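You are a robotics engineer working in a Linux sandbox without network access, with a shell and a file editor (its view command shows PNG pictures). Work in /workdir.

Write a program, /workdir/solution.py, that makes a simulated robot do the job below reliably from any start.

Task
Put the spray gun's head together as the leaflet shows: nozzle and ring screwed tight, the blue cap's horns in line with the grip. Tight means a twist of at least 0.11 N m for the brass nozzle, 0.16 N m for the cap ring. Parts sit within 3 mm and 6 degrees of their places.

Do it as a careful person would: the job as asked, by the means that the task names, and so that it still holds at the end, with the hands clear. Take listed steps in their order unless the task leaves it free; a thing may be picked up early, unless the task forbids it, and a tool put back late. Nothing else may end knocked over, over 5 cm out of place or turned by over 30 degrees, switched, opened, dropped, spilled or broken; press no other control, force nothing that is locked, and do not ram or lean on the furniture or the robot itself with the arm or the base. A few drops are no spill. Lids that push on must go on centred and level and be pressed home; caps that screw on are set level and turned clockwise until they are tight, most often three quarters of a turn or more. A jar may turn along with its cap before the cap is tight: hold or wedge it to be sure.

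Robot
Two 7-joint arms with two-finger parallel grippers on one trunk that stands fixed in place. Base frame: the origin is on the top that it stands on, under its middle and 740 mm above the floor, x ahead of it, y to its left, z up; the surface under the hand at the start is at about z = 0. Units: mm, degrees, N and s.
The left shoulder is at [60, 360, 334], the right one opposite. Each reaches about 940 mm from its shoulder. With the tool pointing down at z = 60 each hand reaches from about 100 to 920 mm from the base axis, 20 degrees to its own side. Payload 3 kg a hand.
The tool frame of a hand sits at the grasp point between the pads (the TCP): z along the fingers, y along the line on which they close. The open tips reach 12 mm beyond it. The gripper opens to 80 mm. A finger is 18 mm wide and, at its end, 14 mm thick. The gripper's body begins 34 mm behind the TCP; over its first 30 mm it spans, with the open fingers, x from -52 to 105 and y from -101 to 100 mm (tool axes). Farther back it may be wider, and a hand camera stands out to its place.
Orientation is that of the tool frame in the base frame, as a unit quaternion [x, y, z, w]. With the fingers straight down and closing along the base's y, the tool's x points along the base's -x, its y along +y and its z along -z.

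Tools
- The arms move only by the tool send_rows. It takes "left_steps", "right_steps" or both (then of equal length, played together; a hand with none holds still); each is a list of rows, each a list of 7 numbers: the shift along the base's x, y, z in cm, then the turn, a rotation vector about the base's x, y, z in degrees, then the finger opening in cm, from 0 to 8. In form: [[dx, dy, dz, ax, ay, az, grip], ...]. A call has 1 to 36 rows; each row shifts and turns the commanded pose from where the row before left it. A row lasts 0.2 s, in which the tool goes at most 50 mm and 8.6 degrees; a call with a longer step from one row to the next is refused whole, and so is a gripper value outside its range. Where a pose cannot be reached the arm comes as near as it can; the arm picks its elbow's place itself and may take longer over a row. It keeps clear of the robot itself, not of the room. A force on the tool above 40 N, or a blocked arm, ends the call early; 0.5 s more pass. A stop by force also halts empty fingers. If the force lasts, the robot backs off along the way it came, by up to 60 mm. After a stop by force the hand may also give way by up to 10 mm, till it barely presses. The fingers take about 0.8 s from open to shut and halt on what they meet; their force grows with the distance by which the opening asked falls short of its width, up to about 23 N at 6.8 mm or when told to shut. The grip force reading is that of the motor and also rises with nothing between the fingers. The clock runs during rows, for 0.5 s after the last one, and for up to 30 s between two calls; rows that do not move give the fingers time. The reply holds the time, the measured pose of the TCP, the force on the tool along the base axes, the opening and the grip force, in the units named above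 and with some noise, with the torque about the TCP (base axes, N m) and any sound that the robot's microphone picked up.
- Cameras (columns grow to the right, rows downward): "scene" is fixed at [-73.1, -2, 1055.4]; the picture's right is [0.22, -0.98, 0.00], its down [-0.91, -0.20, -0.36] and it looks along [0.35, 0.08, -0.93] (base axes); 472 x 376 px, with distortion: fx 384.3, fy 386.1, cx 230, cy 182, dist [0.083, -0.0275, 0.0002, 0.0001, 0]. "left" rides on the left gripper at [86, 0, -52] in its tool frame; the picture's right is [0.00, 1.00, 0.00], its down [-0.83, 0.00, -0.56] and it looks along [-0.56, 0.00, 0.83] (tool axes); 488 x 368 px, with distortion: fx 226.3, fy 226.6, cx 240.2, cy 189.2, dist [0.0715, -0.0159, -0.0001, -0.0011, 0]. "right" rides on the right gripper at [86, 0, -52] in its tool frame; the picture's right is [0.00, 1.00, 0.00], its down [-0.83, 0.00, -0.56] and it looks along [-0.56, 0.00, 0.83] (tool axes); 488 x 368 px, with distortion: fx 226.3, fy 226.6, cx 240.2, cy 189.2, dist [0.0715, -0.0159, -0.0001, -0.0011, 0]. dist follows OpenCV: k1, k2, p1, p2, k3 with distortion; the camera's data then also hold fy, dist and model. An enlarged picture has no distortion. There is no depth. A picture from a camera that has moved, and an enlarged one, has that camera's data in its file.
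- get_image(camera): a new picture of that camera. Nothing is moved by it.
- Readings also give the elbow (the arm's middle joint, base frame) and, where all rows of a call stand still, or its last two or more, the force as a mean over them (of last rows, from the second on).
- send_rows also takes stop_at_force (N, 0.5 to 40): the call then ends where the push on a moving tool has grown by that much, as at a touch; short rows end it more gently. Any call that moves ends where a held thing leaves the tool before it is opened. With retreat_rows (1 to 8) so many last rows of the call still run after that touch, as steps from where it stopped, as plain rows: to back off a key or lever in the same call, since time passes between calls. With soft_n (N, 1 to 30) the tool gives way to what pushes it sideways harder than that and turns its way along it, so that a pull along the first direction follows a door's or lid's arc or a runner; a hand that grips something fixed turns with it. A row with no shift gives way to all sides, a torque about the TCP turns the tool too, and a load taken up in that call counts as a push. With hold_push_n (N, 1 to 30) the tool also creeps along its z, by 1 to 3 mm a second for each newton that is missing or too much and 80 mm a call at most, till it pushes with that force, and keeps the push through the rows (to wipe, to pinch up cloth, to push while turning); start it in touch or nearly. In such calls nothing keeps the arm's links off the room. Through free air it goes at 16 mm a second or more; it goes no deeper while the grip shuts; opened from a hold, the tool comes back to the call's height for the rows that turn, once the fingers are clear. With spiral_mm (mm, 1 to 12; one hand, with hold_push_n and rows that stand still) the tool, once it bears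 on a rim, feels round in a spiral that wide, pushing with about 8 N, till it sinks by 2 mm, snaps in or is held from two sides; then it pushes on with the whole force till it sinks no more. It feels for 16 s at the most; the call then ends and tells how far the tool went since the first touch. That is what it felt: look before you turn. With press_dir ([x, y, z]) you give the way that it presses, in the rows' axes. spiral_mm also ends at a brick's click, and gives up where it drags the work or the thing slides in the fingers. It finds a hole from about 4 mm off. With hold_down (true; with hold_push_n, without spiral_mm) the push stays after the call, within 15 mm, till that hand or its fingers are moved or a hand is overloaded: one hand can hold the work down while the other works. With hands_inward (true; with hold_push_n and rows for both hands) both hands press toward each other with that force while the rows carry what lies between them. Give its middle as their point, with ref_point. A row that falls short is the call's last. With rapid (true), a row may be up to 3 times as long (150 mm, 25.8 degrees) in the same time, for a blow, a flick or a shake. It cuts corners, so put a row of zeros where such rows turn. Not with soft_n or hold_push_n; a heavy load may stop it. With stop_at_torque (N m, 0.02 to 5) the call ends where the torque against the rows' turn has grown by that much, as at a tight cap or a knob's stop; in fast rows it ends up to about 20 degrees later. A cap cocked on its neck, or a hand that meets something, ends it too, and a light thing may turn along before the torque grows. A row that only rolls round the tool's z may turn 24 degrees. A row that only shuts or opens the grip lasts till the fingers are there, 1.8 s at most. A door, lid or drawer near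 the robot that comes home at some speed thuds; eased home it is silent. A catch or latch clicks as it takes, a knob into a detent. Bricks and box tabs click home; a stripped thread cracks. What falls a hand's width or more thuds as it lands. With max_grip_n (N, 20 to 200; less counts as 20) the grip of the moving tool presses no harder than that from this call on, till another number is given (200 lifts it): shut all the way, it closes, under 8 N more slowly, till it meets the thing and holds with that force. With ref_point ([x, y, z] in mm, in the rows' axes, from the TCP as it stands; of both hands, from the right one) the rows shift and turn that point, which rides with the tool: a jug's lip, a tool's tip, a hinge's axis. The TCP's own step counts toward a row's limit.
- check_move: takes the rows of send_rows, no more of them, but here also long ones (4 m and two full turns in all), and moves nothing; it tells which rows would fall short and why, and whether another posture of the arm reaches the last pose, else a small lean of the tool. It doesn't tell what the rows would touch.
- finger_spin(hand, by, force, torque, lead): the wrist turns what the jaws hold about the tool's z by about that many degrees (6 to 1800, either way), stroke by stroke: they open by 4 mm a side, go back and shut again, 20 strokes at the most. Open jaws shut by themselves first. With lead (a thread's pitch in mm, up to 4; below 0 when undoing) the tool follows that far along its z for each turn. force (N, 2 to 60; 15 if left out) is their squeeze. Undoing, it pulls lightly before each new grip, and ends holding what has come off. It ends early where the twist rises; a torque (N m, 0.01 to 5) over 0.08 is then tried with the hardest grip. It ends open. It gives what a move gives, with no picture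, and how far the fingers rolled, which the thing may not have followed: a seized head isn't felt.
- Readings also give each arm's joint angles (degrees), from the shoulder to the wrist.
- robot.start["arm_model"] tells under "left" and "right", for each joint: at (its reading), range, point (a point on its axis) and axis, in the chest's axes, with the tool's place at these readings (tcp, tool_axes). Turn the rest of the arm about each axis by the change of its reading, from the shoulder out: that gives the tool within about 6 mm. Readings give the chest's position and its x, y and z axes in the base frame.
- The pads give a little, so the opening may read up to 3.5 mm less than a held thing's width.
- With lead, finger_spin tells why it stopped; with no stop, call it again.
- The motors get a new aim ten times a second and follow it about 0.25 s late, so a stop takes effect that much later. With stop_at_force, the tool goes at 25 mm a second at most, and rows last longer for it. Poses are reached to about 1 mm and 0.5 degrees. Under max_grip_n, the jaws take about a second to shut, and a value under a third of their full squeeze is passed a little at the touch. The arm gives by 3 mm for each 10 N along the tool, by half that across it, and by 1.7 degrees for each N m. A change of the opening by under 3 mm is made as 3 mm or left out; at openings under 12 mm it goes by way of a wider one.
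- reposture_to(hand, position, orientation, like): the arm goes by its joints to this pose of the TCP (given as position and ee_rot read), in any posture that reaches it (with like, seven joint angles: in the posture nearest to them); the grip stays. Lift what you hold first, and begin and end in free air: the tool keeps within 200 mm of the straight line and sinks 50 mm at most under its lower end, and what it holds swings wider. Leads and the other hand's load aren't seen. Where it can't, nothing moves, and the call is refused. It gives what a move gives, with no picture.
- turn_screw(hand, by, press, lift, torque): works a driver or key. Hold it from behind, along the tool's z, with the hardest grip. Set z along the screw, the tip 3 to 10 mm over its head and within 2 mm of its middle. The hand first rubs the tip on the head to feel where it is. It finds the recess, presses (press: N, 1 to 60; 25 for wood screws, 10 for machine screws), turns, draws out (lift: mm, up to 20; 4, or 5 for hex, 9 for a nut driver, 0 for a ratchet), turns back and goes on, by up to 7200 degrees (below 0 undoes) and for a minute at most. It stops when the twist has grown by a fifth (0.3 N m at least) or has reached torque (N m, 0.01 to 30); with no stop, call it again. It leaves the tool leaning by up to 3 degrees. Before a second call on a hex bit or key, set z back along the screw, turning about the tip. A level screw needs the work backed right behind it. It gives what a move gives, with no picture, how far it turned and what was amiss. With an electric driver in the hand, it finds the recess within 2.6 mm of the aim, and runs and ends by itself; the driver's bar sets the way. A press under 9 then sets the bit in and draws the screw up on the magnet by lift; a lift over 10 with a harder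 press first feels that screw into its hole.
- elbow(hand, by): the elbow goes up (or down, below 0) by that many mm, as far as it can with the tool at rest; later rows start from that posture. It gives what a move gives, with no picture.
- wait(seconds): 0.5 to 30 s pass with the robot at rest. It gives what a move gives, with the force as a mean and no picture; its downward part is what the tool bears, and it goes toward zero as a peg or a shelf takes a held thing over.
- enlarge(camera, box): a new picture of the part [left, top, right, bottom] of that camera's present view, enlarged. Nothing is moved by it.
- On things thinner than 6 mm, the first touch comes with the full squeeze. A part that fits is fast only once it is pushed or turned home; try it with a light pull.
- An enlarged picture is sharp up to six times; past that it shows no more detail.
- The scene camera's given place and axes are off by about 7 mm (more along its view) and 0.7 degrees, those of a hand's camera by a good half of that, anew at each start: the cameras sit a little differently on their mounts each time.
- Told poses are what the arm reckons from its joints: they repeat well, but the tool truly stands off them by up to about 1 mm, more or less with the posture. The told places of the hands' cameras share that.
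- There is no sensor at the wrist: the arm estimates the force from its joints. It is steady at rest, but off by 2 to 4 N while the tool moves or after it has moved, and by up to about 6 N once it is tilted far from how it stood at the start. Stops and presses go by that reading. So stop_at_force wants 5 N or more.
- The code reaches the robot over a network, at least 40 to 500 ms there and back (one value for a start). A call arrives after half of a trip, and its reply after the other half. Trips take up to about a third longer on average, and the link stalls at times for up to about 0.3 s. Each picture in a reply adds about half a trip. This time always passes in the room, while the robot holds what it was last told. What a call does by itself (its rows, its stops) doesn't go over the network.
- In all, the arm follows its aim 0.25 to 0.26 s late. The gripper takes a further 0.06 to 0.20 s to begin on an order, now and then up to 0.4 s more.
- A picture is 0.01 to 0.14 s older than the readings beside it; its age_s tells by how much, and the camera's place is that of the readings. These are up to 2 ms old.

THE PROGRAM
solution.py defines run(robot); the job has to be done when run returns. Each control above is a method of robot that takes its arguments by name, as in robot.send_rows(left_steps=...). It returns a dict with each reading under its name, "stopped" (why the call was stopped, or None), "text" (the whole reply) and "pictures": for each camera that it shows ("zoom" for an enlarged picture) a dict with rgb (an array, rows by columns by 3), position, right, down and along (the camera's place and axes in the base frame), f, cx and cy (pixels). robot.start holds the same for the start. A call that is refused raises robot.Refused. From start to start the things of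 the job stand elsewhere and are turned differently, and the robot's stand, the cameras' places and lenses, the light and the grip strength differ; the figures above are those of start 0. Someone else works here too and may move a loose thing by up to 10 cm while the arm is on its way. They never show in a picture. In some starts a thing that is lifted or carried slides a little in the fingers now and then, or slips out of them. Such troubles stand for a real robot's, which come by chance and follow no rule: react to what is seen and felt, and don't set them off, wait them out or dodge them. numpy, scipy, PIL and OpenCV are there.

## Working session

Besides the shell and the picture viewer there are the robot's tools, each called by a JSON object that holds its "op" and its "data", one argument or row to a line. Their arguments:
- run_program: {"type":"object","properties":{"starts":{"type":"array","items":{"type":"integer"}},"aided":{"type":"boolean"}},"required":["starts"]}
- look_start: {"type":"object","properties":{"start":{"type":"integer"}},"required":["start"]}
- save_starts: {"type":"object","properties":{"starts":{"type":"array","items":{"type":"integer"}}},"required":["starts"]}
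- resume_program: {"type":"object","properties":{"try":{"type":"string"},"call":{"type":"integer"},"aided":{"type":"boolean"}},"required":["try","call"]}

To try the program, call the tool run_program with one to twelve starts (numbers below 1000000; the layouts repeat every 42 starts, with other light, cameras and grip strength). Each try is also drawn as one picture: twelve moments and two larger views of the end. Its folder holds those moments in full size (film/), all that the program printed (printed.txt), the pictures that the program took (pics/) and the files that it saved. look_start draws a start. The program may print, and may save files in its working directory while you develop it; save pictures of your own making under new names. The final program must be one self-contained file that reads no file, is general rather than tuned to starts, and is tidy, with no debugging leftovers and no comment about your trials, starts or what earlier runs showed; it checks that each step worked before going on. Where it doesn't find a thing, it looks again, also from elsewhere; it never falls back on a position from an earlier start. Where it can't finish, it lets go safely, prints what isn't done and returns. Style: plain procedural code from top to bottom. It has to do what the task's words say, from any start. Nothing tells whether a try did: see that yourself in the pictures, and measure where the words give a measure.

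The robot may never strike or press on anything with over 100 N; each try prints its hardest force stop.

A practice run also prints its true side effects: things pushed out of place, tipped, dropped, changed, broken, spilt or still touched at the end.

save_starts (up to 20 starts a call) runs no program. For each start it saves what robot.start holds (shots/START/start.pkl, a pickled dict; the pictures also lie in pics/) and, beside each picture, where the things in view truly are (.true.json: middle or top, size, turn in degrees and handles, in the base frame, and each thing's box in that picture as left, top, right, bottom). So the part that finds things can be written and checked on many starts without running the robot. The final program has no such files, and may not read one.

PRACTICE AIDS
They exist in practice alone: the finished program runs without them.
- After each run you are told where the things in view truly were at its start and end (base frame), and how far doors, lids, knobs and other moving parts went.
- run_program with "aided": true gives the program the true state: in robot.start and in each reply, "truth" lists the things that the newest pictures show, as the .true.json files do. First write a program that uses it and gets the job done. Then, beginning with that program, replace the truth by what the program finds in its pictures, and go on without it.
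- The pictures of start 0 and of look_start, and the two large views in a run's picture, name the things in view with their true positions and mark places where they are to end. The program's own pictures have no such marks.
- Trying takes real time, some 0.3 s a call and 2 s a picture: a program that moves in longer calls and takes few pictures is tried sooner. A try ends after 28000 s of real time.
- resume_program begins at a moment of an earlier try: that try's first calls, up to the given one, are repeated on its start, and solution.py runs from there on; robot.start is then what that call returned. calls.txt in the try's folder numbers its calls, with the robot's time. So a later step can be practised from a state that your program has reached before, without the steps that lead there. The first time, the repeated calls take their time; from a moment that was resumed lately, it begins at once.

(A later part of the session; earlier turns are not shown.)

```bash
cd /workdir; cat src/e_look.py
```

```text
# ---------------------------------------------------------------- finding things

def measure_mount(w, hand):
    """Find how the hand's camera really sits, from the open fingers' pads in its picture."""
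    origin, told = (np.zeros(3), np.eye(3)), w.told_mount[hand]
    pads = wire_shape([(edge + [0, 40, 0]) * [1, side, 1] for edge in PAD_EDGES for side in (1, -1)])
    position, rotation = tool_pose(w, hand)
    views = [close_view(w, hand, position + side * 45 * rotation[:, 1], 27) for side in (1, -1)]
    shifts = grid(span(12, 0.8), span(12, 0.8), span(24, 1.6)) @ told[1].T
    scores = 0
    for view in views:
        view.pose, view.tool = told, None
        points, _, normals = visible_edges(view, pads, origin, 2.0)
        scores += edge_scores(view, project(view, points - shifts[:, None]), normals, 3)
    rough = shifted(told, shifts[scores.argmax()])
    numbers, shares = fit_edges(lambda x: [(view, nudged(rough, x), pads, origin) for view in views],
                                [5, 5, 5, 0.25, 0.25, 0.25], (1.0, 0.6, 0.4, 0.3), spacing=0.4)
    if shares.min() > 0.5:
        w.mount[hand] = nudged(rough, numbers)
    return shares.min() > 0.5


def look_down(w, point, hands=HANDS, height=520.0):
    """Bring a hand's camera high over the point; returns that hand, or None."""
    options = []
    for hand in hands:
        choices = grid([0, -30, 30, -60, 60, -90, 90, 180], [-32, -20], [0, 50, -50])
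        poses = [viewing_pose(w, hand, point, height + rise, yaw, lean, -32 - lean) for yaw, lean, rise in choices]
        options += free_options(w, hand, poses, np.abs(choices - [0, -32, 0]) @ [0.03, 0.05, 0.02])
    option = take_option(w, options)
    return option and option.hand


def calibrate_camera(w, hand):
    """Measure the camera's mount, against another background if the pads do not show well."""
    for x, y in ((320, 0), (250, 150), (250, -150)):
        if measure_mount(w, hand):
            return
        look_down(w, np.array([x, y, 0.0]), [hand])
    raise Trouble(f"the {hand} camera does not show its own fingers")


def planar(pose, x, y, yaw):
    return pose[0] + [x, y, 0], turn(EZ * yaw) @ pose[1]


def channels(view):
    """The logarithms of the red, green and blue pictures."""
    return np.moveaxis(np.log(cv2.GaussianBlur(view.rgb.astype(np.float32), (0, 0), 0.8) + 10), 2, 0)


def yellowness(view):
    red, green, blue = channels(view)
    return np.minimum(red, green) - blue


def largest_patch(mask):
    """The pixels (column, row) of the mask's largest patch."""
    count, labels, stats, _ = cv2.connectedComponentsWithStats(cv2.morphologyEx(np.uint8(mask), cv2.MORPH_OPEN, np.ones((3, 3))))
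    return np.argwhere(labels == 1 + stats[1:, -1].argmax())[:, ::-1] if count > 1 else np.zeros((0, 2))


def wood_in(view):
    red, _, blue = channels(view)
    return red - blue > np.median(red - blue) + 0.29


def find_board(view):
    """The pose of the wooden board, as far as it shows, and whether all of it does."""
    points = on_level(view, largest_patch(wood_in(view)), BOARD_SIZE[2])
    if len(points) < 1500:
        return None, False
    middle, size, yaw = cv2.minAreaRect(np.float32(points[:, :2]))
    yaw = (yaw + 90 * (size[0] > size[1]) + 90) % 180 - 90
    rough = np.array([*middle, BOARD_SIZE[2] / 2]), turn(EZ * yaw)
    numbers, shares = fit_edges(lambda x: [(view, view.pose, SHAPES["board"], planar(rough, *x))], [15, 15, 3], (16, 10, 6, 5), spacing=6)
    return planar(rough, *numbers), shares[0] > 0.4 and np.abs(sorted(size) - BOARD_SIZE[:2]).max() < 45


def leaflet_pose(x, y, yaw):
    return np.array([x, y, 0.0]), turn(EZ * yaw) @ turn(EY * LEAFLET_LEAN)


def find_leaflet(view, board):
    """The pose of the leaflet behind the board, from where its pale face begins; or None."""
    half, height = LEAFLET_SIZE[0] / 2, LEAFLET_SIZE[1]
    # The lower edge, the two sides, and the lower edge's line beyond the corners, where no edge may show.
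    rim = np.array([(0, y, 0) for y in np.linspace(-half + 10, half - 10, 20)]
                   + [(0, side * half, z) for side in (1, -1) for z in np.linspace(10, height / 2, 10)]
                   + [(0, side * (half + y), 0) for side in (1, -1) for y in np.linspace(10, 70, 5)])
    inward = np.array([EZ] * 20 + [-EY] * 10 + [EY] * 10 + [EZ] * 10)
    light = np.dstack(channels(view))
    blocked = behind_fingers(view, on_level(view, grid(range(view.size[1]), range(view.size[0]))[:, ::-1], 0))
    usable = cv2.erode(np.float32(~blocked.reshape(view.size[::-1]) & view.rgb.any(2)), np.ones((7, 7)))
    best = np.array([board[0][0] + 220, board[0][1], 0])
    for reach, step, depth in (((130, 420, 30), (5, 10, 3), 7), ((8, 14, 3), (1, 2, 0.5), 3)):
        trials = best + grid(*map(span, reach, step))
        rotations = turn(trials[:, 2:] * EZ) @ turn(EY * LEAFLET_LEAN)
        within, beyond = (project(view, (trials * [1, 1, 0])[:, None] + (rim + side * depth * inward) @ rotations.transpose(0, 2, 1))
                          for side in (1, -1))
        rise = (sample(light, within) - sample(light, beyond)).min(-1)
        edges = np.clip(rise / 0.25, -1, 1) * sample(usable, within) * sample(usable, beyond)
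        scores = edges[:, :40].mean(1) - np.maximum(edges[:, 40:], 0).mean(1) / 2
        best = trials[scores.argmax()]
    return leaflet_pose(*best) if scores.max() > 0.3 else None


def find_gun(w, hand, view):
    """The pose of the gun's head over its stand's plate, or None."""
    plate = top_rim(*PLATE)
    middle, shifts = w.board[0] * [1, 1, 0] + EZ * HEAD_HEIGHT, grid(span(70, 5), span(180, 5), [0]) @ w.board[1].T
    rough = max((best_shift(view, plate, (middle - 40 * turn(EZ * yaw) @ EY, turn(EZ * yaw)), shifts, 4.0, 60)
                 for yaw in range(0, 180, 4)), key=lambda found: found[1])[0]
    view = close_view(w, hand, rough[0] + rough[1] @ [0, 40, -70], 130)
    numbers, shares = fit_edges(lambda x: [(view, view.pose, plate, planar(rough, *x))], [8, 8, 3], (8, 5, 3, 2), spacing=3)
    ends = [compose(planar(rough, *numbers), end) for end in ((np.zeros(3), np.eye(3)), (80 * EY, turn(EZ * 180)))]
    gun = max((best_shift(view, SHAPES["head"], end, grid(span(6, 1), span(6, 1), [0]), 1.0) for end in ends),
              key=lambda found: found[1])[0]
    gun, share = fit_pose([close_view(w, hand, gun[0], 30)], SHAPES["head"], gun, (2, 2, 0.3), 0.01)
    return gun if min(shares[0], share) > 0.4 else None


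def solid_corners(solid):
    if len(solid) == 2:
        return grid(*zip(*solid)).astype(float)
    a, b, radius = np.array(solid[0], float), np.array(solid[1], float), solid[2]
    rim = turn(np.outer(np.arange(0, 360, 30), EZ)) @ EX * radius * 1.04 @ swing(EZ, b - a).T
    return np.vstack([a + rim, b + rim])


def silhouette(view, points):
    """Which pixels the convex hull of the points covers, as far as it lies in front of the camera."""
    mask = np.zeros(view.rgb.shape[:2], np.uint8)
    depth = local(points, view.pose)[:, 2:] - 15
    front = depth[:, 0] > 0
    if front.any():
        share = depth[front] / (depth[front] - depth[~front, None])
        cuts = points[front] + (points[~front, None] - points[front]) * share
        pixels = project(view, np.vstack([points[front], cuts.reshape(-1, 3)]))
        corners = cv2.convexHull(np.float32(pixels))
        frame = np.float32([(-9, -9), (view.size[0] + 9, -9), view.size + 9, (-9, view.size[1] + 9)])
        area, shown = cv2.intersectConvexConvex(corners, frame)
        if area > 0:
            cv2.fillConvexPoly(mask, np.int32(np.round(shown)), 1)
    return mask > 0


def open_ground(w, view):
    """Which pixels show the board or the table, rather than the gun, the leaflet or the robot."""
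    base = np.zeros(3), np.eye(3)
    things = [(base, MAST_SOLIDS), (w.gun, GUN_SOLIDS + [((0, 0, 0), (0, 0, w.stack_top), w.stack_radius + 3)])]
    things += [(base, foot_solids(arm)) for arm in w.arms.values()] + [(w.board, OFF_THE_TABLE)]
    if w.leaflet is not None:
        half = LEAFLET_SIZE[0] / 2 + 3
        things.append((w.leaflet, [((0, -half, -2), (1, half, LEAFLET_SIZE[1]))]))
    if view.tool is not None:
        things.append((view.tool, [((-x, side * (view.width / 2 + inner), near), (x, side * (view.width / 2 + outer), far))
                                   for side in (1, -1) for x, inner, outer, near, far in FINGER_BOXES]))
    covered = np.any([silhouette(view, pose[0] + solid_corners(solid) @ pose[1].T) for pose, solids in things for solid in solids], 0)
    return cv2.erode(np.uint8(view.rgb.any(2) & ~covered), np.ones((5, 5), np.uint8))


def standing_out(image, scale, size):
    """By how much things up to this size in mm rise above their surroundings."""
    shrink = min(1.5 / scale, 1)
    wide, narrow = (np.ones((2 * int(scale * shrink * across / 2) + 1,) * 2, np.uint8) for across in (62, size))
    rim = max(len(wide), len(narrow))
    small = np.pad(cv2.resize(image, None, fx=shrink, fy=shrink, interpolation=cv2.INTER_AREA), rim, "edge")
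    ground = cv2.morphologyEx(cv2.morphologyEx(small, cv2.MORPH_CLOSE, wide), cv2.MORPH_OPEN, narrow)
    return image - cv2.resize(ground[rim:-rim, rim:-rim], image.shape[::-1])


def likeness(w, view, name, scale):
    """Per pixel, from 0 to 1: how much it looks like the part, at scale pixels to the mm."""
    red, green, blue = channels(view)
    if name == "seal":
        value = standing_out(np.minimum(red, blue), scale, 36) / 0.2 - 0.1 - 5 * np.maximum(np.abs(red - blue) - 0.2, 0)
    elif name == "nozzle":
        value = (yellowness(view) - w.wood_yellowness - 0.06) / 0.15
    elif name == "ring":
        value = standing_out(-np.maximum(red, blue), scale, 70) / 0.3 - 0.2 - 2 * np.abs(red - blue)
    else:
        value = (red - green - 0.4 if name == "baffle" else blue - red - 0.3) / 0.2
    return np.clip(value, 0, 1)


def sightings(w, view, name):
    """Places in the view that look like the part: (strength, point), the likeliest first."""
    nearest = on_level(view, view.size / 2, 15.0)
    scale = view.focal / local(nearest, view.pose)[2]
    strength = cv2.GaussianBlur(likeness(w, view, name, scale) * open_ground(w, view), (0, 0), 0.75 * scale * SHAPES[name].radius)
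    found = []
    for _ in range(3):
        _, peak, _, pixel = cv2.minMaxLoc(strength)
        point = on_level(view, pixel, 15.0)
        if peak > 0.1 and beside_board(w, point) < 330:
            found.append((peak, point))
        cv2.circle(strength, pixel, int(scale * 2.6 * SHAPES[name].radius), 0, -1)
    return found


def settled(w, name, pose, eye):
    """The pose moved along the line of sight till the part rests on the board or the table."""
    hull = pose[0] + SHAPES[name].hull @ pose[1].T
    lowest = hull[:, 2].min()
    level = ground_level(w, hull[hull[:, 2] < lowest + 4].mean(0), 3)
    way = middle_of(name, pose) - eye
    return shifted(pose, way * (level - lowest) / way[2])


def lying_ways(name):
    """Rotations in which the part may lie: on a face, on its side or across the board's edge."""
    axes = [(tilt, heading) for tilt, first in ((17, 0), (30, 15), (43, 0)) for heading in range(first, 360, 30)]
    for tilt in RESTING_TILTS[name]:
        axes += [(tilt, heading) for heading in range(0, 1 if tilt % 180 == 0 else 180 if name in REVERSIBLE else 360, 12)]
    return [turn(EZ * heading) @ turn(EY * tilt) @ turn(EZ * roll)
            for tilt, heading in axes for roll in ((0,) if SHAPES[name].round else range(0, 180, 30))]


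def unsupported(w, name, pose):
    """Whether the part could not stay in this pose, since it leans on nothing."""
    tilt = tilt_of(pose)
    resting = np.abs(np.array(RESTING_TILTS[name]) - (min(tilt, 180 - tilt) if name in REVERSIBLE else tilt)).min() < 8
    return not resting and np.ptp(ground_level(w, pose[0] + SHAPES[name].hull @ pose[1].T * 1.15, 0)) == 0


def recognise(w, view, name, point, rotations):
    """The pose of the part near the point, from these rough rotations; None if it is not there."""
    shape, eye = SHAPES[name], view.pose[0]
    scale = view.focal / np.linalg.norm(point - eye)
    shown = open_ground(w, view) * silhouette(view, point + grid(*[(-shape.radius - 17, shape.radius + 17)] * 2, [-15, 15])) > 0
    alike = likeness(w, view, name, scale) * shown
    shifts = grid(span(10, 1.25), span(10, 1.25), [0])

    def colours(pose):
        """How much of the outline the part's colour fills, and how much of that colour the outline holds."""
        within = alike[shown & silhouette(view, pose[0] + shape.hull @ pose[1].T)]
        return within.sum() / max(len(within), 1), within.sum() / max(alike.sum(), 1)

    def merit(found):
        pose, edges = found
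        return edges + np.dot(colours(pose), (0.5, 1.5)) - 0.15 * (unsupported(w, name, pose) or tilt_of(pose) > 135)

    def refined(pose):
        give = 15 if tilt_of(pose) > 5 else 4
        for reaches, lift in (((2.5, 1.8, 1.2), 1.5), ((1.2, 0.8, 0.5, 0.4), 1.0 if give > 4 else 0.1)):
            pose, share = fit_pose([view], shape, settled(w, name, pose, eye), (5, 5, lift), give, reaches=reaches)
        return pose, share

    def guess(middle, rotation):
        return best_shift(view, shape, settled(w, name, (middle - rotation[:, 2] * shape.height / 2, rotation), eye), shifts, 1.0, 120)

    fits = [refined(pose) for pose, _ in sorted((guess(point, rotation) for rotation in rotations), key=merit)[-8:]]
    pose, share = max(fits, key=merit)
    if share < 0.6:
        fits += [refined(guess(middle_of(name, pose), turn(10 * way) @ pose[1])[0]) for way in (EX, -EX, EY, -EY)]
        pose, share = max(fits, key=merit)
    fill, held = colours(pose)
    print('   recognise', name, middle_of(name, pose), round(tilt_of(pose)), np.round(np.array([share, fill, held]) * 100))  #DBG
    if name in REVERSIBLE and tilt_of(pose) > 90:
        pose = compose(pose, (EZ * shape.height, turn(EX * 180)))
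    if tilt_of(pose) < 6:
        rotation = swing(pose[1][:, 2], EZ) @ pose[1]
        pose = middle_of(name, pose) - EZ * shape.height / 2, rotation
    return pose if share > 0.42 and fill > 0.25 and held > 0.55 else None


def spot_parts(w, hand, view, names):
    """Take a close look at whatever looks like one of these parts in the view, and note those that are."""
    for name in names:
        for _, point in sightings(w, view, name):
            pose = recognise(w, close_view(w, hand, point, 40), name, point, lying_ways(name))
            if pose:
                w.parts[name] = pose
                break


def loose_parts(w):
    return [name for name in ORDER if name not in w.seated]


def survey(w):
    """Find the board, the leaflet, the gun and the loose parts from high above."""
    places = [np.array([310.0, y, 0]) for y in (0, -450, 450, -200, 200)]
    for _ in range(8):
        point = places.pop(0) if places else np.array([400.0, 0, 0])
        hand = look_down(w, point, height=540)
        view = hand and wide_view(w, hand)
        board, whole = find_board(view) if view else (None, False)
        if board is None:
            continue
        above = board[0] * [1, 1, 0] + 30 * EX
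        if np.linalg.norm((above - point) * [2, 1, 1]) > 150:
            places.insert(0, above)
        elif whole:
            w.board, w.leaflet = board, find_leaflet(view, board)
            w.wood_yellowness = np.median(yellowness(view)[wood_in(view)])
            gun = find_gun(w, hand, view)
            if gun:
                w.gun = gun
                spot_parts(w, hand, view, loose_parts(w))
                return
            places.insert(0, above + np.array([-40, 40, 0]) * (1 if point[1] < above[1] + 20 else -1))
    raise Trouble("the gun is not to be seen")


def forget(w, name):
    if name in w.parts:
        w.last_seen[name] = w.parts.pop(name)[0]


def search(w, name):
    """Look for a part, from over where it was and then from all round the board; tells whether it was found."""
    middle = w.board[0] * [1, 1, 0]
    places = [(0, 0, 540), (-90, 250, 420), (-90, -250, 420), (130, 220, 460), (130, -220, 460), (-110, 0, 400), (120, 0, 460),
              (50, 520, 500), (50, -520, 500)]
    forget(w, name)
    if name in w.last_seen:
        places.insert(0, (*(w.last_seen[name] - middle)[:2] * 0.7, 450))
    for x, y, height in places:
        hand = look_down(w, middle + [x, y, 0], height=height)
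        if hand:
            spot_parts(w, hand, wide_view(w, hand), loose_parts(w))
            if name in w.parts:
                return True
    return False


def look_closely(w, hand, name):
    """Measure a part again, and the board's edge beside it; tells whether it was still there."""
    middle = middle_of(name, w.parts[name])
    view = close_view(w, hand, middle, SHAPES[name].radius + 24)
    pose = recognise(w, view, name, middle, [w.parts[name][1]] + lying_ways(name))
    if pose:
        w.parts[name] = pose
        numbers, shares = fit_edges(lambda x: [(view, view.pose, SHAPES["board"], planar(w.board, *x, 0))], [2, 2], (3, 2, 1.2),
                                    [(SHAPES[name], pose)], 1.5)
        print('   board', numbers, shares)  #DBG
        if shares[0] > 0.5:
            w.board = planar(w.board, *numbers, 0)
    return pose is not None


def find_held(view, name, held):
    """The pose in the tool of the part between the fingers, and whether it has slid or swung; no pose if it does not show."""
    shape, spin = SHAPES[name], 0.01 if SHAPES[name].round else 8

    def moved(pose, numbers):
        pivot = middle_of(name, pose)
        swung = turn(numbers[3:5] @ np.eye(3)[:2])
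        return compose(view.tool, (pivot + numbers[:3] + swung @ (pose[0] - pivot), swung @ pose[1] @ turn(EZ * numbers[5])))

    def refined(pitches, shifts, spread):
        rough = max((best_shift(view, shape, moved(held, np.array([0, 0, 0, 0, pitch, 0])), shifts @ view.tool[1].T, 0.7, 140)
                     for pitch in pitches), key=lambda guess: guess[1])[0]
        rough = compose(inverse(view.tool), rough)
        numbers, shares = fit_edges(lambda x: [(view, view.pose, shape, moved(rough, x))], spread, (1.5, 1.0, 0.6, 0.4), spacing=0.6)
        return shares[0], compose(inverse(view.tool), moved(rough, numbers))

    kept = refined([0], np.zeros((1, 3)), [0.5, 0.3, 0.5, 0.7, 1.5, spin])
    loose = max((refined(pitch + span(8, 8), grid(span(9, 0.7), [0], span(10, 0.7)), [1.5, 0.3, 1.5, 1, 8, spin])
                 for pitch in span(48, 24)), key=lambda fit: fit[0])
    print('   held', name, held[0], *[f"| {p[0]} ax{p[1][:2, 2] * 57.3} y{np.degrees(np.arctan2(p[1][1,0],p[1][1,1])):.0f} {s:.2f}" for s, p in (kept, loose)])  #DBG
    share, pose = loose if loose[0] > kept[0] + 0.04 else kept
    return pose if share > 0.4 else None, share > kept[0]


def head_shapes(w, but=None):
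    """The head and the parts that are on it: name, shape and pose."""
    return [("head", SHAPES["head"], w.gun)] + [(name, SHAPES[name], compose(w.gun, pose))
                                                 for name, pose in w.seated.items() if name != but]


def find_head(w, view, cover=None, but=None):
    """Measure again where the head is, with the parts on it; tells whether it shows where it should."""
    def covers(shift):
        return [(shape, shifted(pose, shift)) for _, shape, pose in head_shapes(w)] + ([cover] if cover else [])

    counts = np.array([len(visible_edges(view, shape, pose, 0.7, covers(0))[0]) for _, shape, pose in head_shapes(w, but)])
    shown, weights = list(itertools.compress(head_shapes(w, but), counts > 45)), counts[counts > 45]
    if not shown:
        return False

    def refined(rough):
        def staging(numbers):
            return [(view, view.pose, shape, shifted(pose, rough + numbers[:3] + play))
                    for (_, shape, pose), play in zip(shown, numbers[3:].reshape(-1, 3))]

        spread = [1.5, 1.5, 0.3] + [play for name, _, _ in shown for play in PLAY[name]]
        numbers, shares = fit_edges(staging, spread, (1.2, 0.8, 0.5, 0.4), covers(rough), 0.5)
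        return np.sum(shares * weights) / weights.sum(), rough + numbers[:3]

    shifts = grid(span(4.5, 0.5), span(4.5, 0.5), [0])
    scores = weights @ [shift_scores(view, shape, pose, shifts, 0.7, 120, covers(0)) for _, shape, pose in shown]
    share, shift = max(refined(np.zeros(3)), refined(shifts[scores.argmax()]), key=lambda fit: fit[0])
    print('   head', w.gun[0] + shift, shift, round(share, 2))  #DBG
    if share > 0.4:
        w.gun = shifted(w.gun, shift)
    return share > 0.4


def find_on_gun(w, view, name):
    """The pose, in the gun's frame, of a part that is on the head, well or askew; None if it does not show there."""
    shape, covers = SHAPES[name], [(shape, pose) for _, shape, pose in head_shapes(w, name)]
    yaws, levels = [0] if shape.round else range(0, 180, 8), np.arange(HOME[name] - 2, 30, 0.6)

    def guess(rotations, shifts):
        return max((best_shift(view, shape, compose(w.gun, (np.zeros(3), rotation)), shifts, 0.7, 200, covers)
                    for rotation in rotations), key=lambda found: found[1])[0]

    def refined(pose, spread, give):
        return fit_pose([view], shape, pose, spread, give, covers, reaches=(1.2, 0.8, 0.5, 0.4), spacing=0.5)

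    upright = guess([turn(EZ * yaw) for yaw in yaws], grid([0], [0], levels))
    pose, share = max((refined(shifted(upright, EZ * rise), (*PLAY[name][:2], 2), 0.3) for rise in span(0.9, 0.9)),
                      key=lambda fit: fit[1])
    if share < 0.5 or local(pose[0], w.gun)[2] > SET_ON[name] + 2:
        for heading in range(0, 360, 45):
            tilted = [turn(turn(EZ * heading) @ EX * tilt) @ turn(EZ * yaw) for tilt in (7, 15, 25) for yaw in yaws[::3]]
            askew = refined(guess(tilted, grid(span(4, 1), span(4, 1), levels[::2])), (1, 1, 2), 8)
            if askew[1] > max(share + 0.08, 0.5):
                pose, share = askew
    scale = view.focal / np.linalg.norm(pose[0] - view.pose[0])
    within = likeness(w, view, name, scale)[silhouette(view, pose[0] + shape.hull @ pose[1].T)]
    coloured = name in ("seal", "ring") or within.sum() > 0.15 * len(within)
    pose = compose(inverse(w.gun), pose)
    print('   on gun', name, pose[0], rotvec(pose[1]), round(share, 2), round(float(within.mean()), 2))  #DBG
    return pose if share > 0.43 and coloured else None
```

```bash
cd /workdir; cat src/f_plan.py
```

```text
# ---------------------------------------------------------------- choosing grips

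# Where the fingers may take a part: its radius there, and from which height to which.
GRIP_ZONES = {"seal": (9.3, 0.0, 9.0), "nozzle": (9.6, 0.0, 10.5), "baffle": (16.5, 0.0, 9.0),
              "cap": (13.5, 3.5, 22.0), "ring": (22.2, 7.5, 19.0)}
# From up to this tilt a part drops onto its lower face when it is let go.
RIGHTING_TILT = {"seal": 45.0, "nozzle": 33.0, "baffle": 50.0, "cap": 36.0, "ring": 45.0}
EITHER_HAND = dict.fromkeys(HANDS, 0.0)
STAND_OFF = 50.0
LIFT = 15.0
TIP = 11.2
PAD_CORNERS = np.array([(x, 0, z) for x in (-9, 9) for z in (-5.5, TIP)], float)


def tilt_of(pose):
    return angle(pose[1][:, 2], EZ)


def middle_of(name, pose):
    return pose[0] + pose[1][:, 2] * SHAPES[name].height / 2


def stand_off(pose):
    return shifted(pose, -pose[1][:, 2] * STAND_OFF)


def parts_gap(w, balls, but):
    solids = [(pose[0], pose[0] + pose[1][:, 2] * SHAPES[name].height, SHAPES[name].radius)
              for name, pose in w.parts.items() if name != but]
    return (solids_distance(balls[..., :3], solids) - balls[..., 3]).min(-1) if solids else np.full(balls.shape[:-2], 99.0)


def hand_slack(w, name, positions, rotations, widths):
    """By how much the hand clears its surroundings at these poses, with the fingers at each of the widths."""
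    body = place_balls(HAND_BALLS, positions, rotations)
    fingers = place_balls(np.vstack([finger_balls(width) for width in widths]), positions, rotations)
    return np.min([ground_gap(w, body) - 2.5, gun_gap(w, body) - 2.5, room_gap(w, body) - 2.5, parts_gap(w, body, name) - 2,
                   gun_gap(w, fingers) - 2, room_gap(w, fingers) - 2, parts_gap(w, fingers, name) - 1.5], 0)


def tip_gap(w, positions, rotations, widths):
    """How far the finger tips stay off the table and, with some margin sideways, off the board."""
    x, y, z = np.meshgrid([-9, -4.5, 0, 4.5, 9], np.arange(min(widths) / 2, max(widths) / 2 + 15.9, 2), [TIP, 5, -2])
    points = np.c_[x.ravel(), np.minimum(y.ravel(), max(widths) / 2 + 14), z.ravel()]
    points = np.vstack([points, points * [1, -1, 1]]) @ np.swapaxes(rotations, -1, -2) + positions[..., None, :]
    return (points[..., 2] - ground_level(w, points, 1.5)).min(-1)


RELEASE_LEANS = np.arange(-48.0, 31, 1.5)
RELEASE_UPS = np.array([leaning(0, lean)[2] for lean in RELEASE_LEANS])
RELEASE_HEIGHTS = np.maximum(1.0 - (PAD_CORNERS @ RELEASE_UPS.T).min(0),
                             5.0 - (HAND_BALLS[:, :3] @ RELEASE_UPS.T - HAND_BALLS[:, 3:]).min(0))


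def release_for(name, origins, rotation):
    """How to lean the tool so that a part held at these origins is set down upright, or else flat on its side.

    Returns for each the lean, the part's tilt, the TCP's height over the surface and a cost.
    """
    tilts = angle(RELEASE_UPS, rotation[:, 2])
    depths = -origins @ RELEASE_UPS.T - (SHAPES[name].hull @ rotation.T @ RELEASE_UPS.T).min(0)
    heights = np.maximum(depths + 0.3, RELEASE_HEIGHTS)
    costs = np.where(tilts < RIGHTING_TILT[name], 5 * (tilts / RIGHTING_TILT[name]) ** 2, 14 + ((tilts - 90) / 12) ** 2) \
        + ((heights - depths) / 3) ** 2 + np.abs(RELEASE_LEANS) / 100
    best = costs.argmin(-1)
    return RELEASE_LEANS[best], tilts[best], np.take_along_axis(heights, best[..., None], -1)[..., 0], costs.min(-1)


def depth_on_pad(points):
    """How far points in the tool's frame lie inside the outline of a pad."""
    return np.minimum(9 - np.abs(points[..., 0]), np.minimum(points[..., 2] + 5.5, TIP - points[..., 2]))


def side_grips(name, pitch, seating):
    """Ways to hold the part across its axis, pitched between the pads: poses in the tool and their costs."""
    _, low, high = GRIP_ZONES[name]
    rotation = turn(EY * pitch) @ DOWN
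    axis = rotation[:, 2]
    middles = np.array([(x, 0, z) for x in np.arange(-7.5, 8, 1.5) for z in np.arange(0, 14, 0.5)])
    origins = middles - axis * (low + high) / 2
    depth = depth_on_pad(origins[:, None] + axis * np.linspace(low, high, 12)[:, None])
    cover = np.clip(depth / 3, 0, 1).mean(1) * (high - low) / min(high - low, 13)
    keep = cover > 0.3
    if seating or name == "cap":
        keep &= ((PAD_CORNERS - origins[:, None]) @ axis).min(1) > low + (0.9 if seating else 0)
    costs = 6 * (1 - np.minimum(cover, 1)) ** 2 + 0.01 * np.abs(middles[:, 2] - 4) + (0.06 if seating else 0.01) * middles[:, 0] ** 2
    return origins[keep], rotation, costs[keep]


def across_grips(name, pose, pitches, seating):
    """Grips across the part's axis; each is the tool's rotation, origins of the part in it, their costs and the width held."""
    axis, tilt = pose[1][:, 2], tilt_of(pose)
    level = unit(np.cross(EZ, axis)) if tilt > 3 else unit(np.cross(EY, axis))
    rolls = [r + half for r in (-12, 0, 12) for half in (0, 180)] if 55 < tilt < 125 else range(0, 360, 15)
    for pitch in pitches:
        origins, rotation, costs = side_grips(name, pitch, seating)
        costs = costs + (0.5 * abs(pitch) if seating else release_for(name, origins, rotation)[3])
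        for roll in rolls if len(origins) else ():
            closing = turn(axis * roll) @ level
            tool = np.array([np.cross(closing, axis), closing, axis]).T @ rotation.T
            if angle(tool[:, 2], -EZ) < 48:
                yield tool, origins, costs, 2 * GRIP_ZONES[name][0]


def seating_grips(name, pose):
    """Grips with which the part can be put on the gun."""
    return across_grips(name, pose, (0, -6, 6) if tilt_of(pose) < 55 else (), True)


def turning_grips(name, pose):
    """Grips with which the part can be stood up, or at least be laid down better."""
    axis, height = pose[1][:, 2], SHAPES[name].height
    yield from across_grips(name, pose, np.arange(-180, 180, 4.5) if tilt_of(pose) > 55 else range(-90, 91, 9), False)
    for side, lean in itertools.product((1, -1), (0, -15, 15)) if 55 < tilt_of(pose) < 125 and name != "cap" else ():
        ahead = turn(axis * lean) @ unit(axis * axis[2] - EZ)
        origins = grid(span(4, 2), [-side * height / 2], range(9))
        costs = 2 + 0.1 * np.abs(origins[:, 0]) + 0.02 * origins[:, 2] ** 2 + release_for(name, origins, swing(EZ, side * EY))[3]
        yield np.array([np.cross(side * axis, ahead), side * axis, ahead]).T, origins, costs, height


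def carrying_grips(name, pose):
    """Grips at any angle to the part, good only for carrying it out of a tight place."""
    offsets = grid(span(7.5, 2.5), [0], np.arange(0, 11, 1.2))
    for yaw, lean, roll in grid(range(0, 360, 15), span(39, 13), span(26, 13)):
        tool = leaning(yaw, lean) @ turn(EX * roll)
        hull = SHAPES[name].hull @ pose[1].T @ tool
        left, right = (hull[side * hull[:, 1] > (side * hull[:, 1]).max() - 1].mean(0) for side in (1, -1))
        origins = offsets - (left + right) / 2
        depth = np.minimum(depth_on_pad(origins + left), depth_on_pad(origins + right))
        keep = depth > 1
        if keep.any():
            costs = 10 + (angle(left - right, EY) / 15) ** 2 + 6 * np.clip(1 - depth / 6, 0, 1) ** 2
            yield tool, origins[keep], costs[keep], np.ptp(hull[:, 1])


def roomiest(w, name, positions, tool, widths, costs):
    """The best of these places for the TCP, by their costs and the room round the hand on its way: place and cost."""
    def slack_at(some):
        way = positions[some, None] + grid([0, LIFT], np.linspace(0, STAND_OFF, 3)) @ [EZ, -tool[:, 2]]
        return hand_slack(w, name, way, tool, widths).min(1)

    some = np.array([costs.argmin()])
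    slack = slack_at(some)
    if -14 < slack[0] < 3.5:
        sideways = tool @ (turn(np.outer(range(0, 360, 45), EY)) @ EX).T
        some = np.unique(np.r_[some, (costs[:, None] - positions @ sideways).argmin(0)])
        slack = slack_at(some)
    costs = np.where(slack > 0, costs[some] + 1.5 * np.maximum(1 - slack / 11, 0) + 6 * np.maximum(1 - slack / 3.5, 0), np.inf)
    return positions[some[costs.argmin()]], costs.min()


def find_grips(w, name, pose, family):
    """Those grips of a family that touch nothing else, cheapest first."""
    grips = []
    for tool, origins, costs, width in family(name, pose):
        positions = pose[0] - origins @ tool.T
        for play, extra in ((14, 0.0), (8, 0.7)):
            widths = (width - 1, width + play)
            gap = tip_gap(w, positions, tool, widths)
            keep = (gap > 1.0) & (costs < 25)
            if keep.any():
                position, cost = roomiest(w, name, positions[keep], tool, widths, (costs + 0.5 * np.clip(2 - gap, 0, 1))[keep])
                if np.isfinite(cost):
                    grips.append(SimpleNamespace(pose=(position, tool), width=width, opening=width + play, family=family,
                                                 cost=cost + extra + (angle(tool[:, 2], -EZ) / 45) ** 2))
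                    break
    return sorted(grips, key=lambda grip: grip.cost)


def grip_options(w, grips, hands, most=40):
    """Arm options for the grips, cheapest first; each carries its grip. hands holds a cost for each hand."""
    options = []
    for first in range(0, len(grips), most):
        batch = grips[first:first + most]
        paths = [[stand_off(g.pose), shifted(stand_off(g.pose), EZ * LIFT), g.pose] for g in batch]
        for hand, cost in hands.items():
            for option in reach_options(w, hand, paths, cost + np.array([g.cost for g in batch])):
                option.grip = batch[option.index]
                options.append(option)
        if options and min(option.cost for option in options) < batch[-1].cost + 7:
            break
    return sorted(options, key=lambda option: option.cost)


def plan_pick(w, name, pose):
    """Options for taking the part straight to the gun or, where those are poor, for laying it down better."""
    options = []
    for family, hands, extra, enough in ((seating_grips, w.fitters, 0, 14), (turning_grips, EITHER_HAND, 8, 33),
                                         (carrying_grips, EITHER_HAND, 16, 0)):
        options += grip_options(w, find_grips(w, name, pose, family), {hand: cost + extra for hand, cost in hands.items()})
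        if any(option.cost < enough for option in options):
            break
    return sorted(options, key=lambda option: option.cost)


def free_spots(w, name):
    """Level places on the board and the table round it, with a cost for what stands near."""
    spots = (w.board[0] + grid(span(200, 25), span(360, 30), [0]) @ w.board[1].T) * [1, 1, 0]
    spots[:, 2], beside = ground_level(w, spots, 0), beside_board(w, spots)
    balls = np.c_[spots + 20 * EZ, np.zeros(len(spots))][:, None]
    tall = np.concatenate([balls, balls + [0, 0, 60, 0]], 1)
    near = np.min([gun_gap(w, tall) - 35, room_gap(w, tall) - 35, parts_gap(w, balls, name) - 25, 1.5 * np.abs(beside) - 25]
                  + [np.linalg.norm(spots - arm.foot, axis=1) - 200 for arm in w.arms.values()], 0) - SHAPES[name].radius / 2
    keep = (near > 10) & (spots[:, 0] > 120) & (ground_level(w, spots, 40) <= BOARD_SIZE[2])
    return spots[keep], 4 * np.clip(1 - near[keep] / 60, 0, 1) + (beside[keep] > 0)


def plan_set_down(w, hand, name, held, width):
    """Options for setting the held part down where it is easy to take up again."""
    lean, tilt, height, _ = release_for(name, *held)
    spots, costs = free_spots(w, name)
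    reach = {h: np.linalg.norm(spots - w.arms[h].foot, axis=1) for h in HANDS}
    awkward = {h: np.clip((np.abs(reach[h] - 520) - 130) / 50, 0, 9) ** 2 for h in HANDS}
    costs = costs + awkward[hand] + np.min([awkward[h] for h in w.fitters], 0) \
        + np.linalg.norm(spots - tool_pose(w, hand)[0], axis=1) / 150
    chosen = []
    for k in np.argsort(costs):
        if len(chosen) < 8 and all(np.linalg.norm(spots[k] - spots[j]) > 50 for j in chosen):
            chosen.append(k)
    poses, pose_costs = [], []
    for k, yaw in itertools.product(chosen, range(0, 360, 30)):
        rotation = leaning(yaw, lean)
        poses.append((spots[k] + EZ * height - rotation @ middle_of(name, held) * [1, 1, 0], rotation))
        pose_costs.append(costs[k])
    positions, rotations = np.array([p[0] for p in poses]), np.array([p[1] for p in poses])
    slack = np.min([hand_slack(w, name, positions + EZ * rise, rotations, (width, width + 16)) for rise in (0, 25, 50)], 0)
    pose_costs = np.where(slack > 3, pose_costs, np.inf)
    options, verdicts, good = reach_options(w, hand, [[shifted(p, EZ * STAND_OFF), p] for p in poses], pose_costs), {}, []
    for option in options:
        if option.index not in verdicts and len(verdicts) < 14:
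            position, rotation = compose(option.pose, held)
            upright = tilt < RIGHTING_TILT[name]
            axis = EZ if upright else unit(rotation[:, 2] * [1, 1, 0])
            level = option.pose[0][2] - height
            lying = (position * [1, 1, 0] + EZ * (level + (0 if upright else SHAPES[name].radius)), swing(EZ, axis))
            grips = find_grips(w, name, lying, seating_grips if upright else turning_grips)
            later = grip_options(w, grips, w.fitters if upright else EITHER_HAND)
            verdicts[option.index] = later[0].cost - (0 if upright else 6) if later else np.inf
        option.cost += verdicts.get(option.index, np.inf)
        if np.isfinite(option.cost):
            good.append(option)
            if verdicts[option.index] < 7 and len(good) >= 4:
                break
    return sorted(good, key=lambda option: option.cost)
```

```bash
cd /workdir; cat src/d_move.py
```

```text
# ---------------------------------------------------------------- moving and taking pictures

STILL = np.zeros(3), np.zeros(3)


def act(w, control, **arguments):
    w.reading = getattr(w.robot, control)(**arguments)
    return w.reading


def tool_pose(w, hand):
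    return np.array(w.reading[hand + "_position"], float), Rotation.from_quat(w.reading[hand + "_ee_rot"]).as_matrix()


def width_of(w, hand):
    return w.reading[hand + "_width"]


def holding(w, hand):
    return hand in w.held and width_of(w, hand) > 2


def got_through(w, hand):
    """Whether the last move ran to its end. One that ended because the part slipped out is a setback."""
    if not w.reading["stopped"]:
        return True
    if hand in w.held:
        act(w, "wait", seconds=0.5)
        if not holding(w, hand):
            raise Setback("it has slipped out of the fingers")
    return False


def send(w, hand, steps, **options):
    """Play (shift, turn) steps with the present grip order; tells whether all were played.

    The arm stops within a millimetre of its aim, and rows add to that aim, so track is kept of it.
    """
    rows = [[*map(float, np.divide(shift, 10)), *map(float, spin), float(w.grip[hand]) / 10] for shift, spin in steps]
    act(w, "send_rows", **{hand + "_steps": rows}, **options)
    position, shift = tool_pose(w, hand)[0], np.sum([shift for shift, _ in steps], 0)
    if w.reading["stopped"]:
        shift = unit(shift) * (unit(shift) @ (position - w.aim[hand]))
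    miss = position - w.aim[hand] - shift
    w.aim[hand] = position - miss * (0 if np.linalg.norm(miss) > 2 or "hold_push_n" in options else 0.9)
    return got_through(w, hand)


def slide(w, hand, shift, spin=(0, 0, 0), step=25.0, rest=0, **options):
    """Shift and turn the tool along a straight line; tells whether it got through."""
    count = int(max(np.linalg.norm(shift) / step, np.linalg.norm(spin) / 7)) + 1
    steps = [(np.divide(shift, count), np.divide(spin, count))] * count + [STILL] * rest
    return all(send(w, hand, steps[first:first + 36], **options) for first in range(0, len(steps), 36))


def slide_to(w, hand, pose, **options):
    """Go straight to the pose; tells whether the tool arrived."""
    through = slide(w, hand, pose[0] - w.aim[hand], rotvec(pose[1] @ tool_pose(w, hand)[1].T), **options)
    position, rotation = tool_pose(w, hand)
    return through and np.linalg.norm(pose[0] - position) < 2.5 and np.linalg.norm(rotvec(pose[1] @ rotation.T)) < 2


def set_grip(w, hand, width):
    w.grip[hand] = float(np.clip(width, 0, 80))
    if width > 0:
        w.held.pop(hand, None)
    send(w, hand, [STILL])
    return width_of(w, hand)


def riding_balls(w, hand):
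    """The fingers, and a ball round whatever they hold."""
    balls = finger_balls(width_of(w, hand))
    return np.vstack([balls, [[0, 0, 6, 26]]]) if hand in w.held else balls


def reposture(w, hand, joints):
    """Go straight to a posture by the joints; tells whether the arm set out."""
    arm = w.arms[hand]
    position, rotation = tool_poses(arm, joint_motions(arm, joints[None]))
    try:
        act(w, "reposture_to", hand=hand, position=position[0].tolist(),
            orientation=Rotation.from_matrix(rotation[0]).as_quat().tolist(), like=joints.tolist())
    except w.robot.Refused:
        line = np.linspace(joints_of(w, hand), joints, 12)  #DBG
        print('   refused', hand, joints.round(), 'own', own_slack(w, hand, line)[1].round()[[0, -1]], own_slack(w, hand, line)[1].min().round(), 'partner', partner_slack(w, hand, line, joints_of(w, other(hand))).round()[[0, -1]], partner_slack(w, hand, line, joints_of(w, other(hand))).min().round())  #DBG
        return False
    reached = tool_pose(w, hand)[0]
    w.aim[hand] = position[0] if np.linalg.norm(position[0] - reached) < 1.5 else reached
    return True


def travel(w, hand, goal):
    """Take the arm to a posture by a free route; tells whether it arrived. It backs off whatever it meets."""
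    extra = riding_balls(w, hand)
    route = joint_route(w, hand, goal, extra, 0) or joint_route(w, hand, goal, extra, 25)
    for posture in route or ():
        pieces = int(np.max(np.abs(posture - joints_of(w, hand)) / [50, 50, 50, 50, 70, 70, 170])) + 1
        for joints in np.linspace(joints_of(w, hand), posture, pieces + 1)[1:]:
            before = joints_of(w, hand)
            if not reposture(w, hand, joints):
                return False
            if not got_through(w, hand):
                w.arms[hand].blocked.append(joints_of(w, hand) + 8 * unit(joints - before))
                reposture(w, hand, before)
                return False
    if route is None: print('NO ROUTE', hand, joints_of(w, hand), goal)  #DBG
    return route is not None


def crowding(slack, least):
    """What it costs to come near the robot itself, which the arm refuses to do below the least slack."""
    return np.where(slack > least, 4 * np.maximum(1 - slack / 20, 0) ** 2, np.inf)


def free_rests(w, hand):
    return own_slack(w, hand, REST_POSTURES)[0] > 0


def rest_for(w, hand, joints):
    """For each stack of postures, the other arm's resting posture that leaves it most room, and a cost."""
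    flat, present = joints.reshape(-1, 7), joints_of(w, other(hand))
    slack = np.array([partner_slack(w, hand, flat, rest).reshape(joints.shape[:-1]).min(-1) for rest in REST_POSTURES])
    cost = np.where(free_rests(w, other(hand)), [0, 0.6, 0.3], np.inf) + (np.abs(REST_POSTURES - present).max(1) > 12)
    cost = cost[:, None] + crowding(slack, -30)
    return cost.argmin(0), cost.min(0)


def rise(w, hand, height):
    """Lift the hand straight up, as far as that touches nothing."""
    position, rotation = tool_pose(w, hand)
    rises = np.linspace(0, height, 11)
    balls = place_balls(np.vstack([HAND_BALLS, riding_balls(w, hand)]), position + np.outer(rises, EZ), rotation)
    gap = np.minimum(gun_gap(w, balls), room_gap(w, balls))
    free = np.cumprod(gap > min(gap[0] - 1, 4)) > 0
    slide(w, hand, EZ * rises[free][-1], rest=1, stop_at_force=20)


def park(w, hand, rest=0):
    """Take the arm to a resting posture, the given one if it can; tells whether it got to one."""
    order = [rest, rest, rest - 1, rest - 2]
    for goal in REST_POSTURES[order][free_rests(w, hand)[order]]:
        if np.abs(joints_of(w, hand) - goal).max() < 12 or travel(w, hand, goal):
            return True
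        rise(w, hand, 50)
    return False


def reach_options(w, hand, paths, costs=0.0):
    """Ways for the arm to pass through each path, a list of tool poses, cheapest first.

    An option holds the path's index and last pose, the joints at its first pose and the other arm's resting posture.
    """
    arm = w.arms[hand]
    joints, owners, cost = postures(w, hand, [path[-1] for path in paths])
    stack, good = [joints], np.ones(len(joints), bool)
    for k in range(len(paths[0]) - 2, -1, -1) if len(joints) else ():
        joints, reached = solve_joints(arm, np.array([paths[i][k][0] for i in owners]),
                                       np.array([paths[i][k][1] for i in owners]), joints, 8, 0.0)
        good &= reached & (np.abs(joints - stack[-1]).max(1) < 60)
        stack.append(joints)
    stack, owners, cost = np.stack(stack[::-1], 1)[good], owners[good], cost[good]
    if not len(stack):
        return []
    room, own = (slack.reshape(stack.shape[:2]).min(1) for slack in own_slack(w, hand, stack.reshape(-1, 7)))
    rest, rest_cost = rest_for(w, hand, stack)
    costs = costs + np.array([failure_cost(w, hand, path[-1]) for path in paths])
    risk = crowding(own, -7) + np.where(room > -6, 2 * np.clip(1 - room / 20, 0, 1) - np.minimum(room, 0), np.inf)
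    cost = cost + rest_cost + costs[owners] + risk + travel_cost(stack[:, 0], joints_of(w, hand))
    return [SimpleNamespace(hand=hand, index=owners[k], pose=paths[owners[k]][-1], joints=stack[k, 0], rest=rest[k], cost=cost[k])
            for k in np.argsort(cost) if np.isfinite(cost[k])]


def failure_cost(w, hand, pose):
    """Poses like those that did not work out before are tried last."""
    return 10 * sum(old_hand == hand and np.linalg.norm(old[0] - pose[0]) < 25 and np.linalg.norm(rotvec(old[1] @ pose[1].T)) < 28
                    for old_hand, old in w.failures)


def take_option(w, options, tries=5):
    """Travel to the cheapest of the options that can be got to, and return it."""
    for _ in range(tries):
        if not options:
            break
        option = min(options, key=lambda option: option.cost)
        park(w, other(option.hand), option.rest)
        if hasattr(option, "grip") and abs(w.grip[option.hand] - option.grip.opening) > 3:
            set_grip(w, option.hand, option.grip.opening)
        if travel(w, option.hand, option.joints):
            return option
        w.failures.append((option.hand, option.pose))
        rise(w, option.hand, 30)
        options = [rest for rest in options if rest.hand != option.hand or np.abs(rest.joints - option.joints).max() > 25]
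        for rest in options:
            if rest.hand == option.hand:
                rest.cost += 2 + 3 * (np.abs(rest.joints - option.joints)[:5].max() < 20)
    return None


def free_options(w, hand, poses, costs=0.0):
    """Options for reaching those of the poses that lie well in free air."""
    balls = np.vstack([HAND_BALLS, riding_balls(w, hand)])
    placed = place_balls(balls, np.array([p[0] for p in poses]), np.array([p[1] for p in poses]))
    free = np.minimum(ground_gap(w, placed) - 35, np.minimum(gun_gap(w, placed), room_gap(w, placed)) - 8) > 0
    return reach_options(w, hand, [[p] for p in poses], costs + np.where(free, 0, np.inf))


def travel_cost(a, b):
    return np.linalg.norm((a - b) * [1, 1, 1, 1, 0.6, 0.6, 0.3], axis=-1) / 60


def told_pose(picture):
    axes = np.array([picture["right"], picture["down"], picture["along"]], float).T
    return np.array(picture["position"], float), Rotation.from_matrix(axes).as_matrix()


def view_of(w, camera, picture):
    told = told_pose(picture)
    if camera not in HANDS:
        return make_view(picture, told)
    tool = compose(told, inverse(w.told_mount[camera]))
    return make_view(picture, compose(tool, w.mount[camera]), tool, width_of(w, camera))


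def wide_view(w, camera):
    return view_of(w, camera, w.robot.get_image(camera=camera)["pictures"][camera])


def enlarged(w, camera, middle, half_height):
    """An enlarged view round a pixel of the camera's whole picture."""
    size = np.array(w.lens[camera]["rgb"].shape[1::-1], float)
    half = size / size[1] * np.clip(half_height, size[1] / 13, size[1] / 2)
    middle = np.clip(middle, half, size - half)
    box = np.r_[middle - half, middle + half].round().astype(int).tolist()
    return view_of(w, camera, w.robot.enlarge(camera=camera, box=box)["pictures"]["zoom"])


def camera_pose(w, camera):
    return compose(tool_pose(w, camera), w.mount[camera]) if camera in HANDS else told_pose(w.lens[camera])


def close_view(w, camera, points, margin):
    """An enlarged view that holds the points, with a margin in mm round them."""
    lens, seen = w.lens[camera], local(np.atleast_2d(points), camera_pose(w, camera))
    depth = np.maximum(seen[:, 2:], 30)
    flat = seen[:, :2] / depth
    flat *= 1 + lens.get("dist", [0])[0] * np.sum(flat ** 2, 1, keepdims=True)
    pixels, border = [lens["cx"], lens["cy"]] + lens["f"] * flat, lens["f"] * margin / depth
    low, high = (pixels - border).min(0), (pixels + border).max(0)
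    return enlarged(w, camera, (low + high) / 2, np.max((high - low) * [0.76, 1]) / 2)


def viewing_pose(w, hand, point, distance, yaw, lean, offside=0.0):
    """The tool pose that has the point at this distance, offside degrees toward the fingers from the camera's axis."""
    rotation, (eye, axes) = leaning(yaw, lean), w.mount[hand]
    return point - rotation @ (eye + distance * axes @ turn(-EX * offside) @ EZ), rotation


def make_world(robot):
    """What is known of the robot and the room.

    parts holds the poses of the loose parts in the base frame, seated those of the parts on
    the head in the gun's frame, and held, by hand, the pose of a carried part in the tool.
    """
    start = robot.start
    w = SimpleNamespace(robot=robot, reading=start, arms={hand: make_arm(start, hand) for hand in HANDS},
                        grip={hand: 80.0 for hand in HANDS}, aim={}, lens=dict(start["pictures"]), told_mount={}, mount={},
                        board=None, gun=None, leaflet=None, wood_yellowness=None, stack_top=27.0, stack_radius=6.0,
                        parts={}, seated={}, held={}, last_seen={}, failures=[], fitters={})
    act(w, "wait", seconds=1)
    for hand in HANDS:
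        w.aim[hand] = tool_pose(w, hand)[0]
        w.lens[hand] = robot.get_image(camera=hand)["pictures"][hand]
        w.mount[hand] = w.told_mount[hand] = compose(inverse(tool_pose(w, hand)), told_pose(w.lens[hand]))
    return w
```

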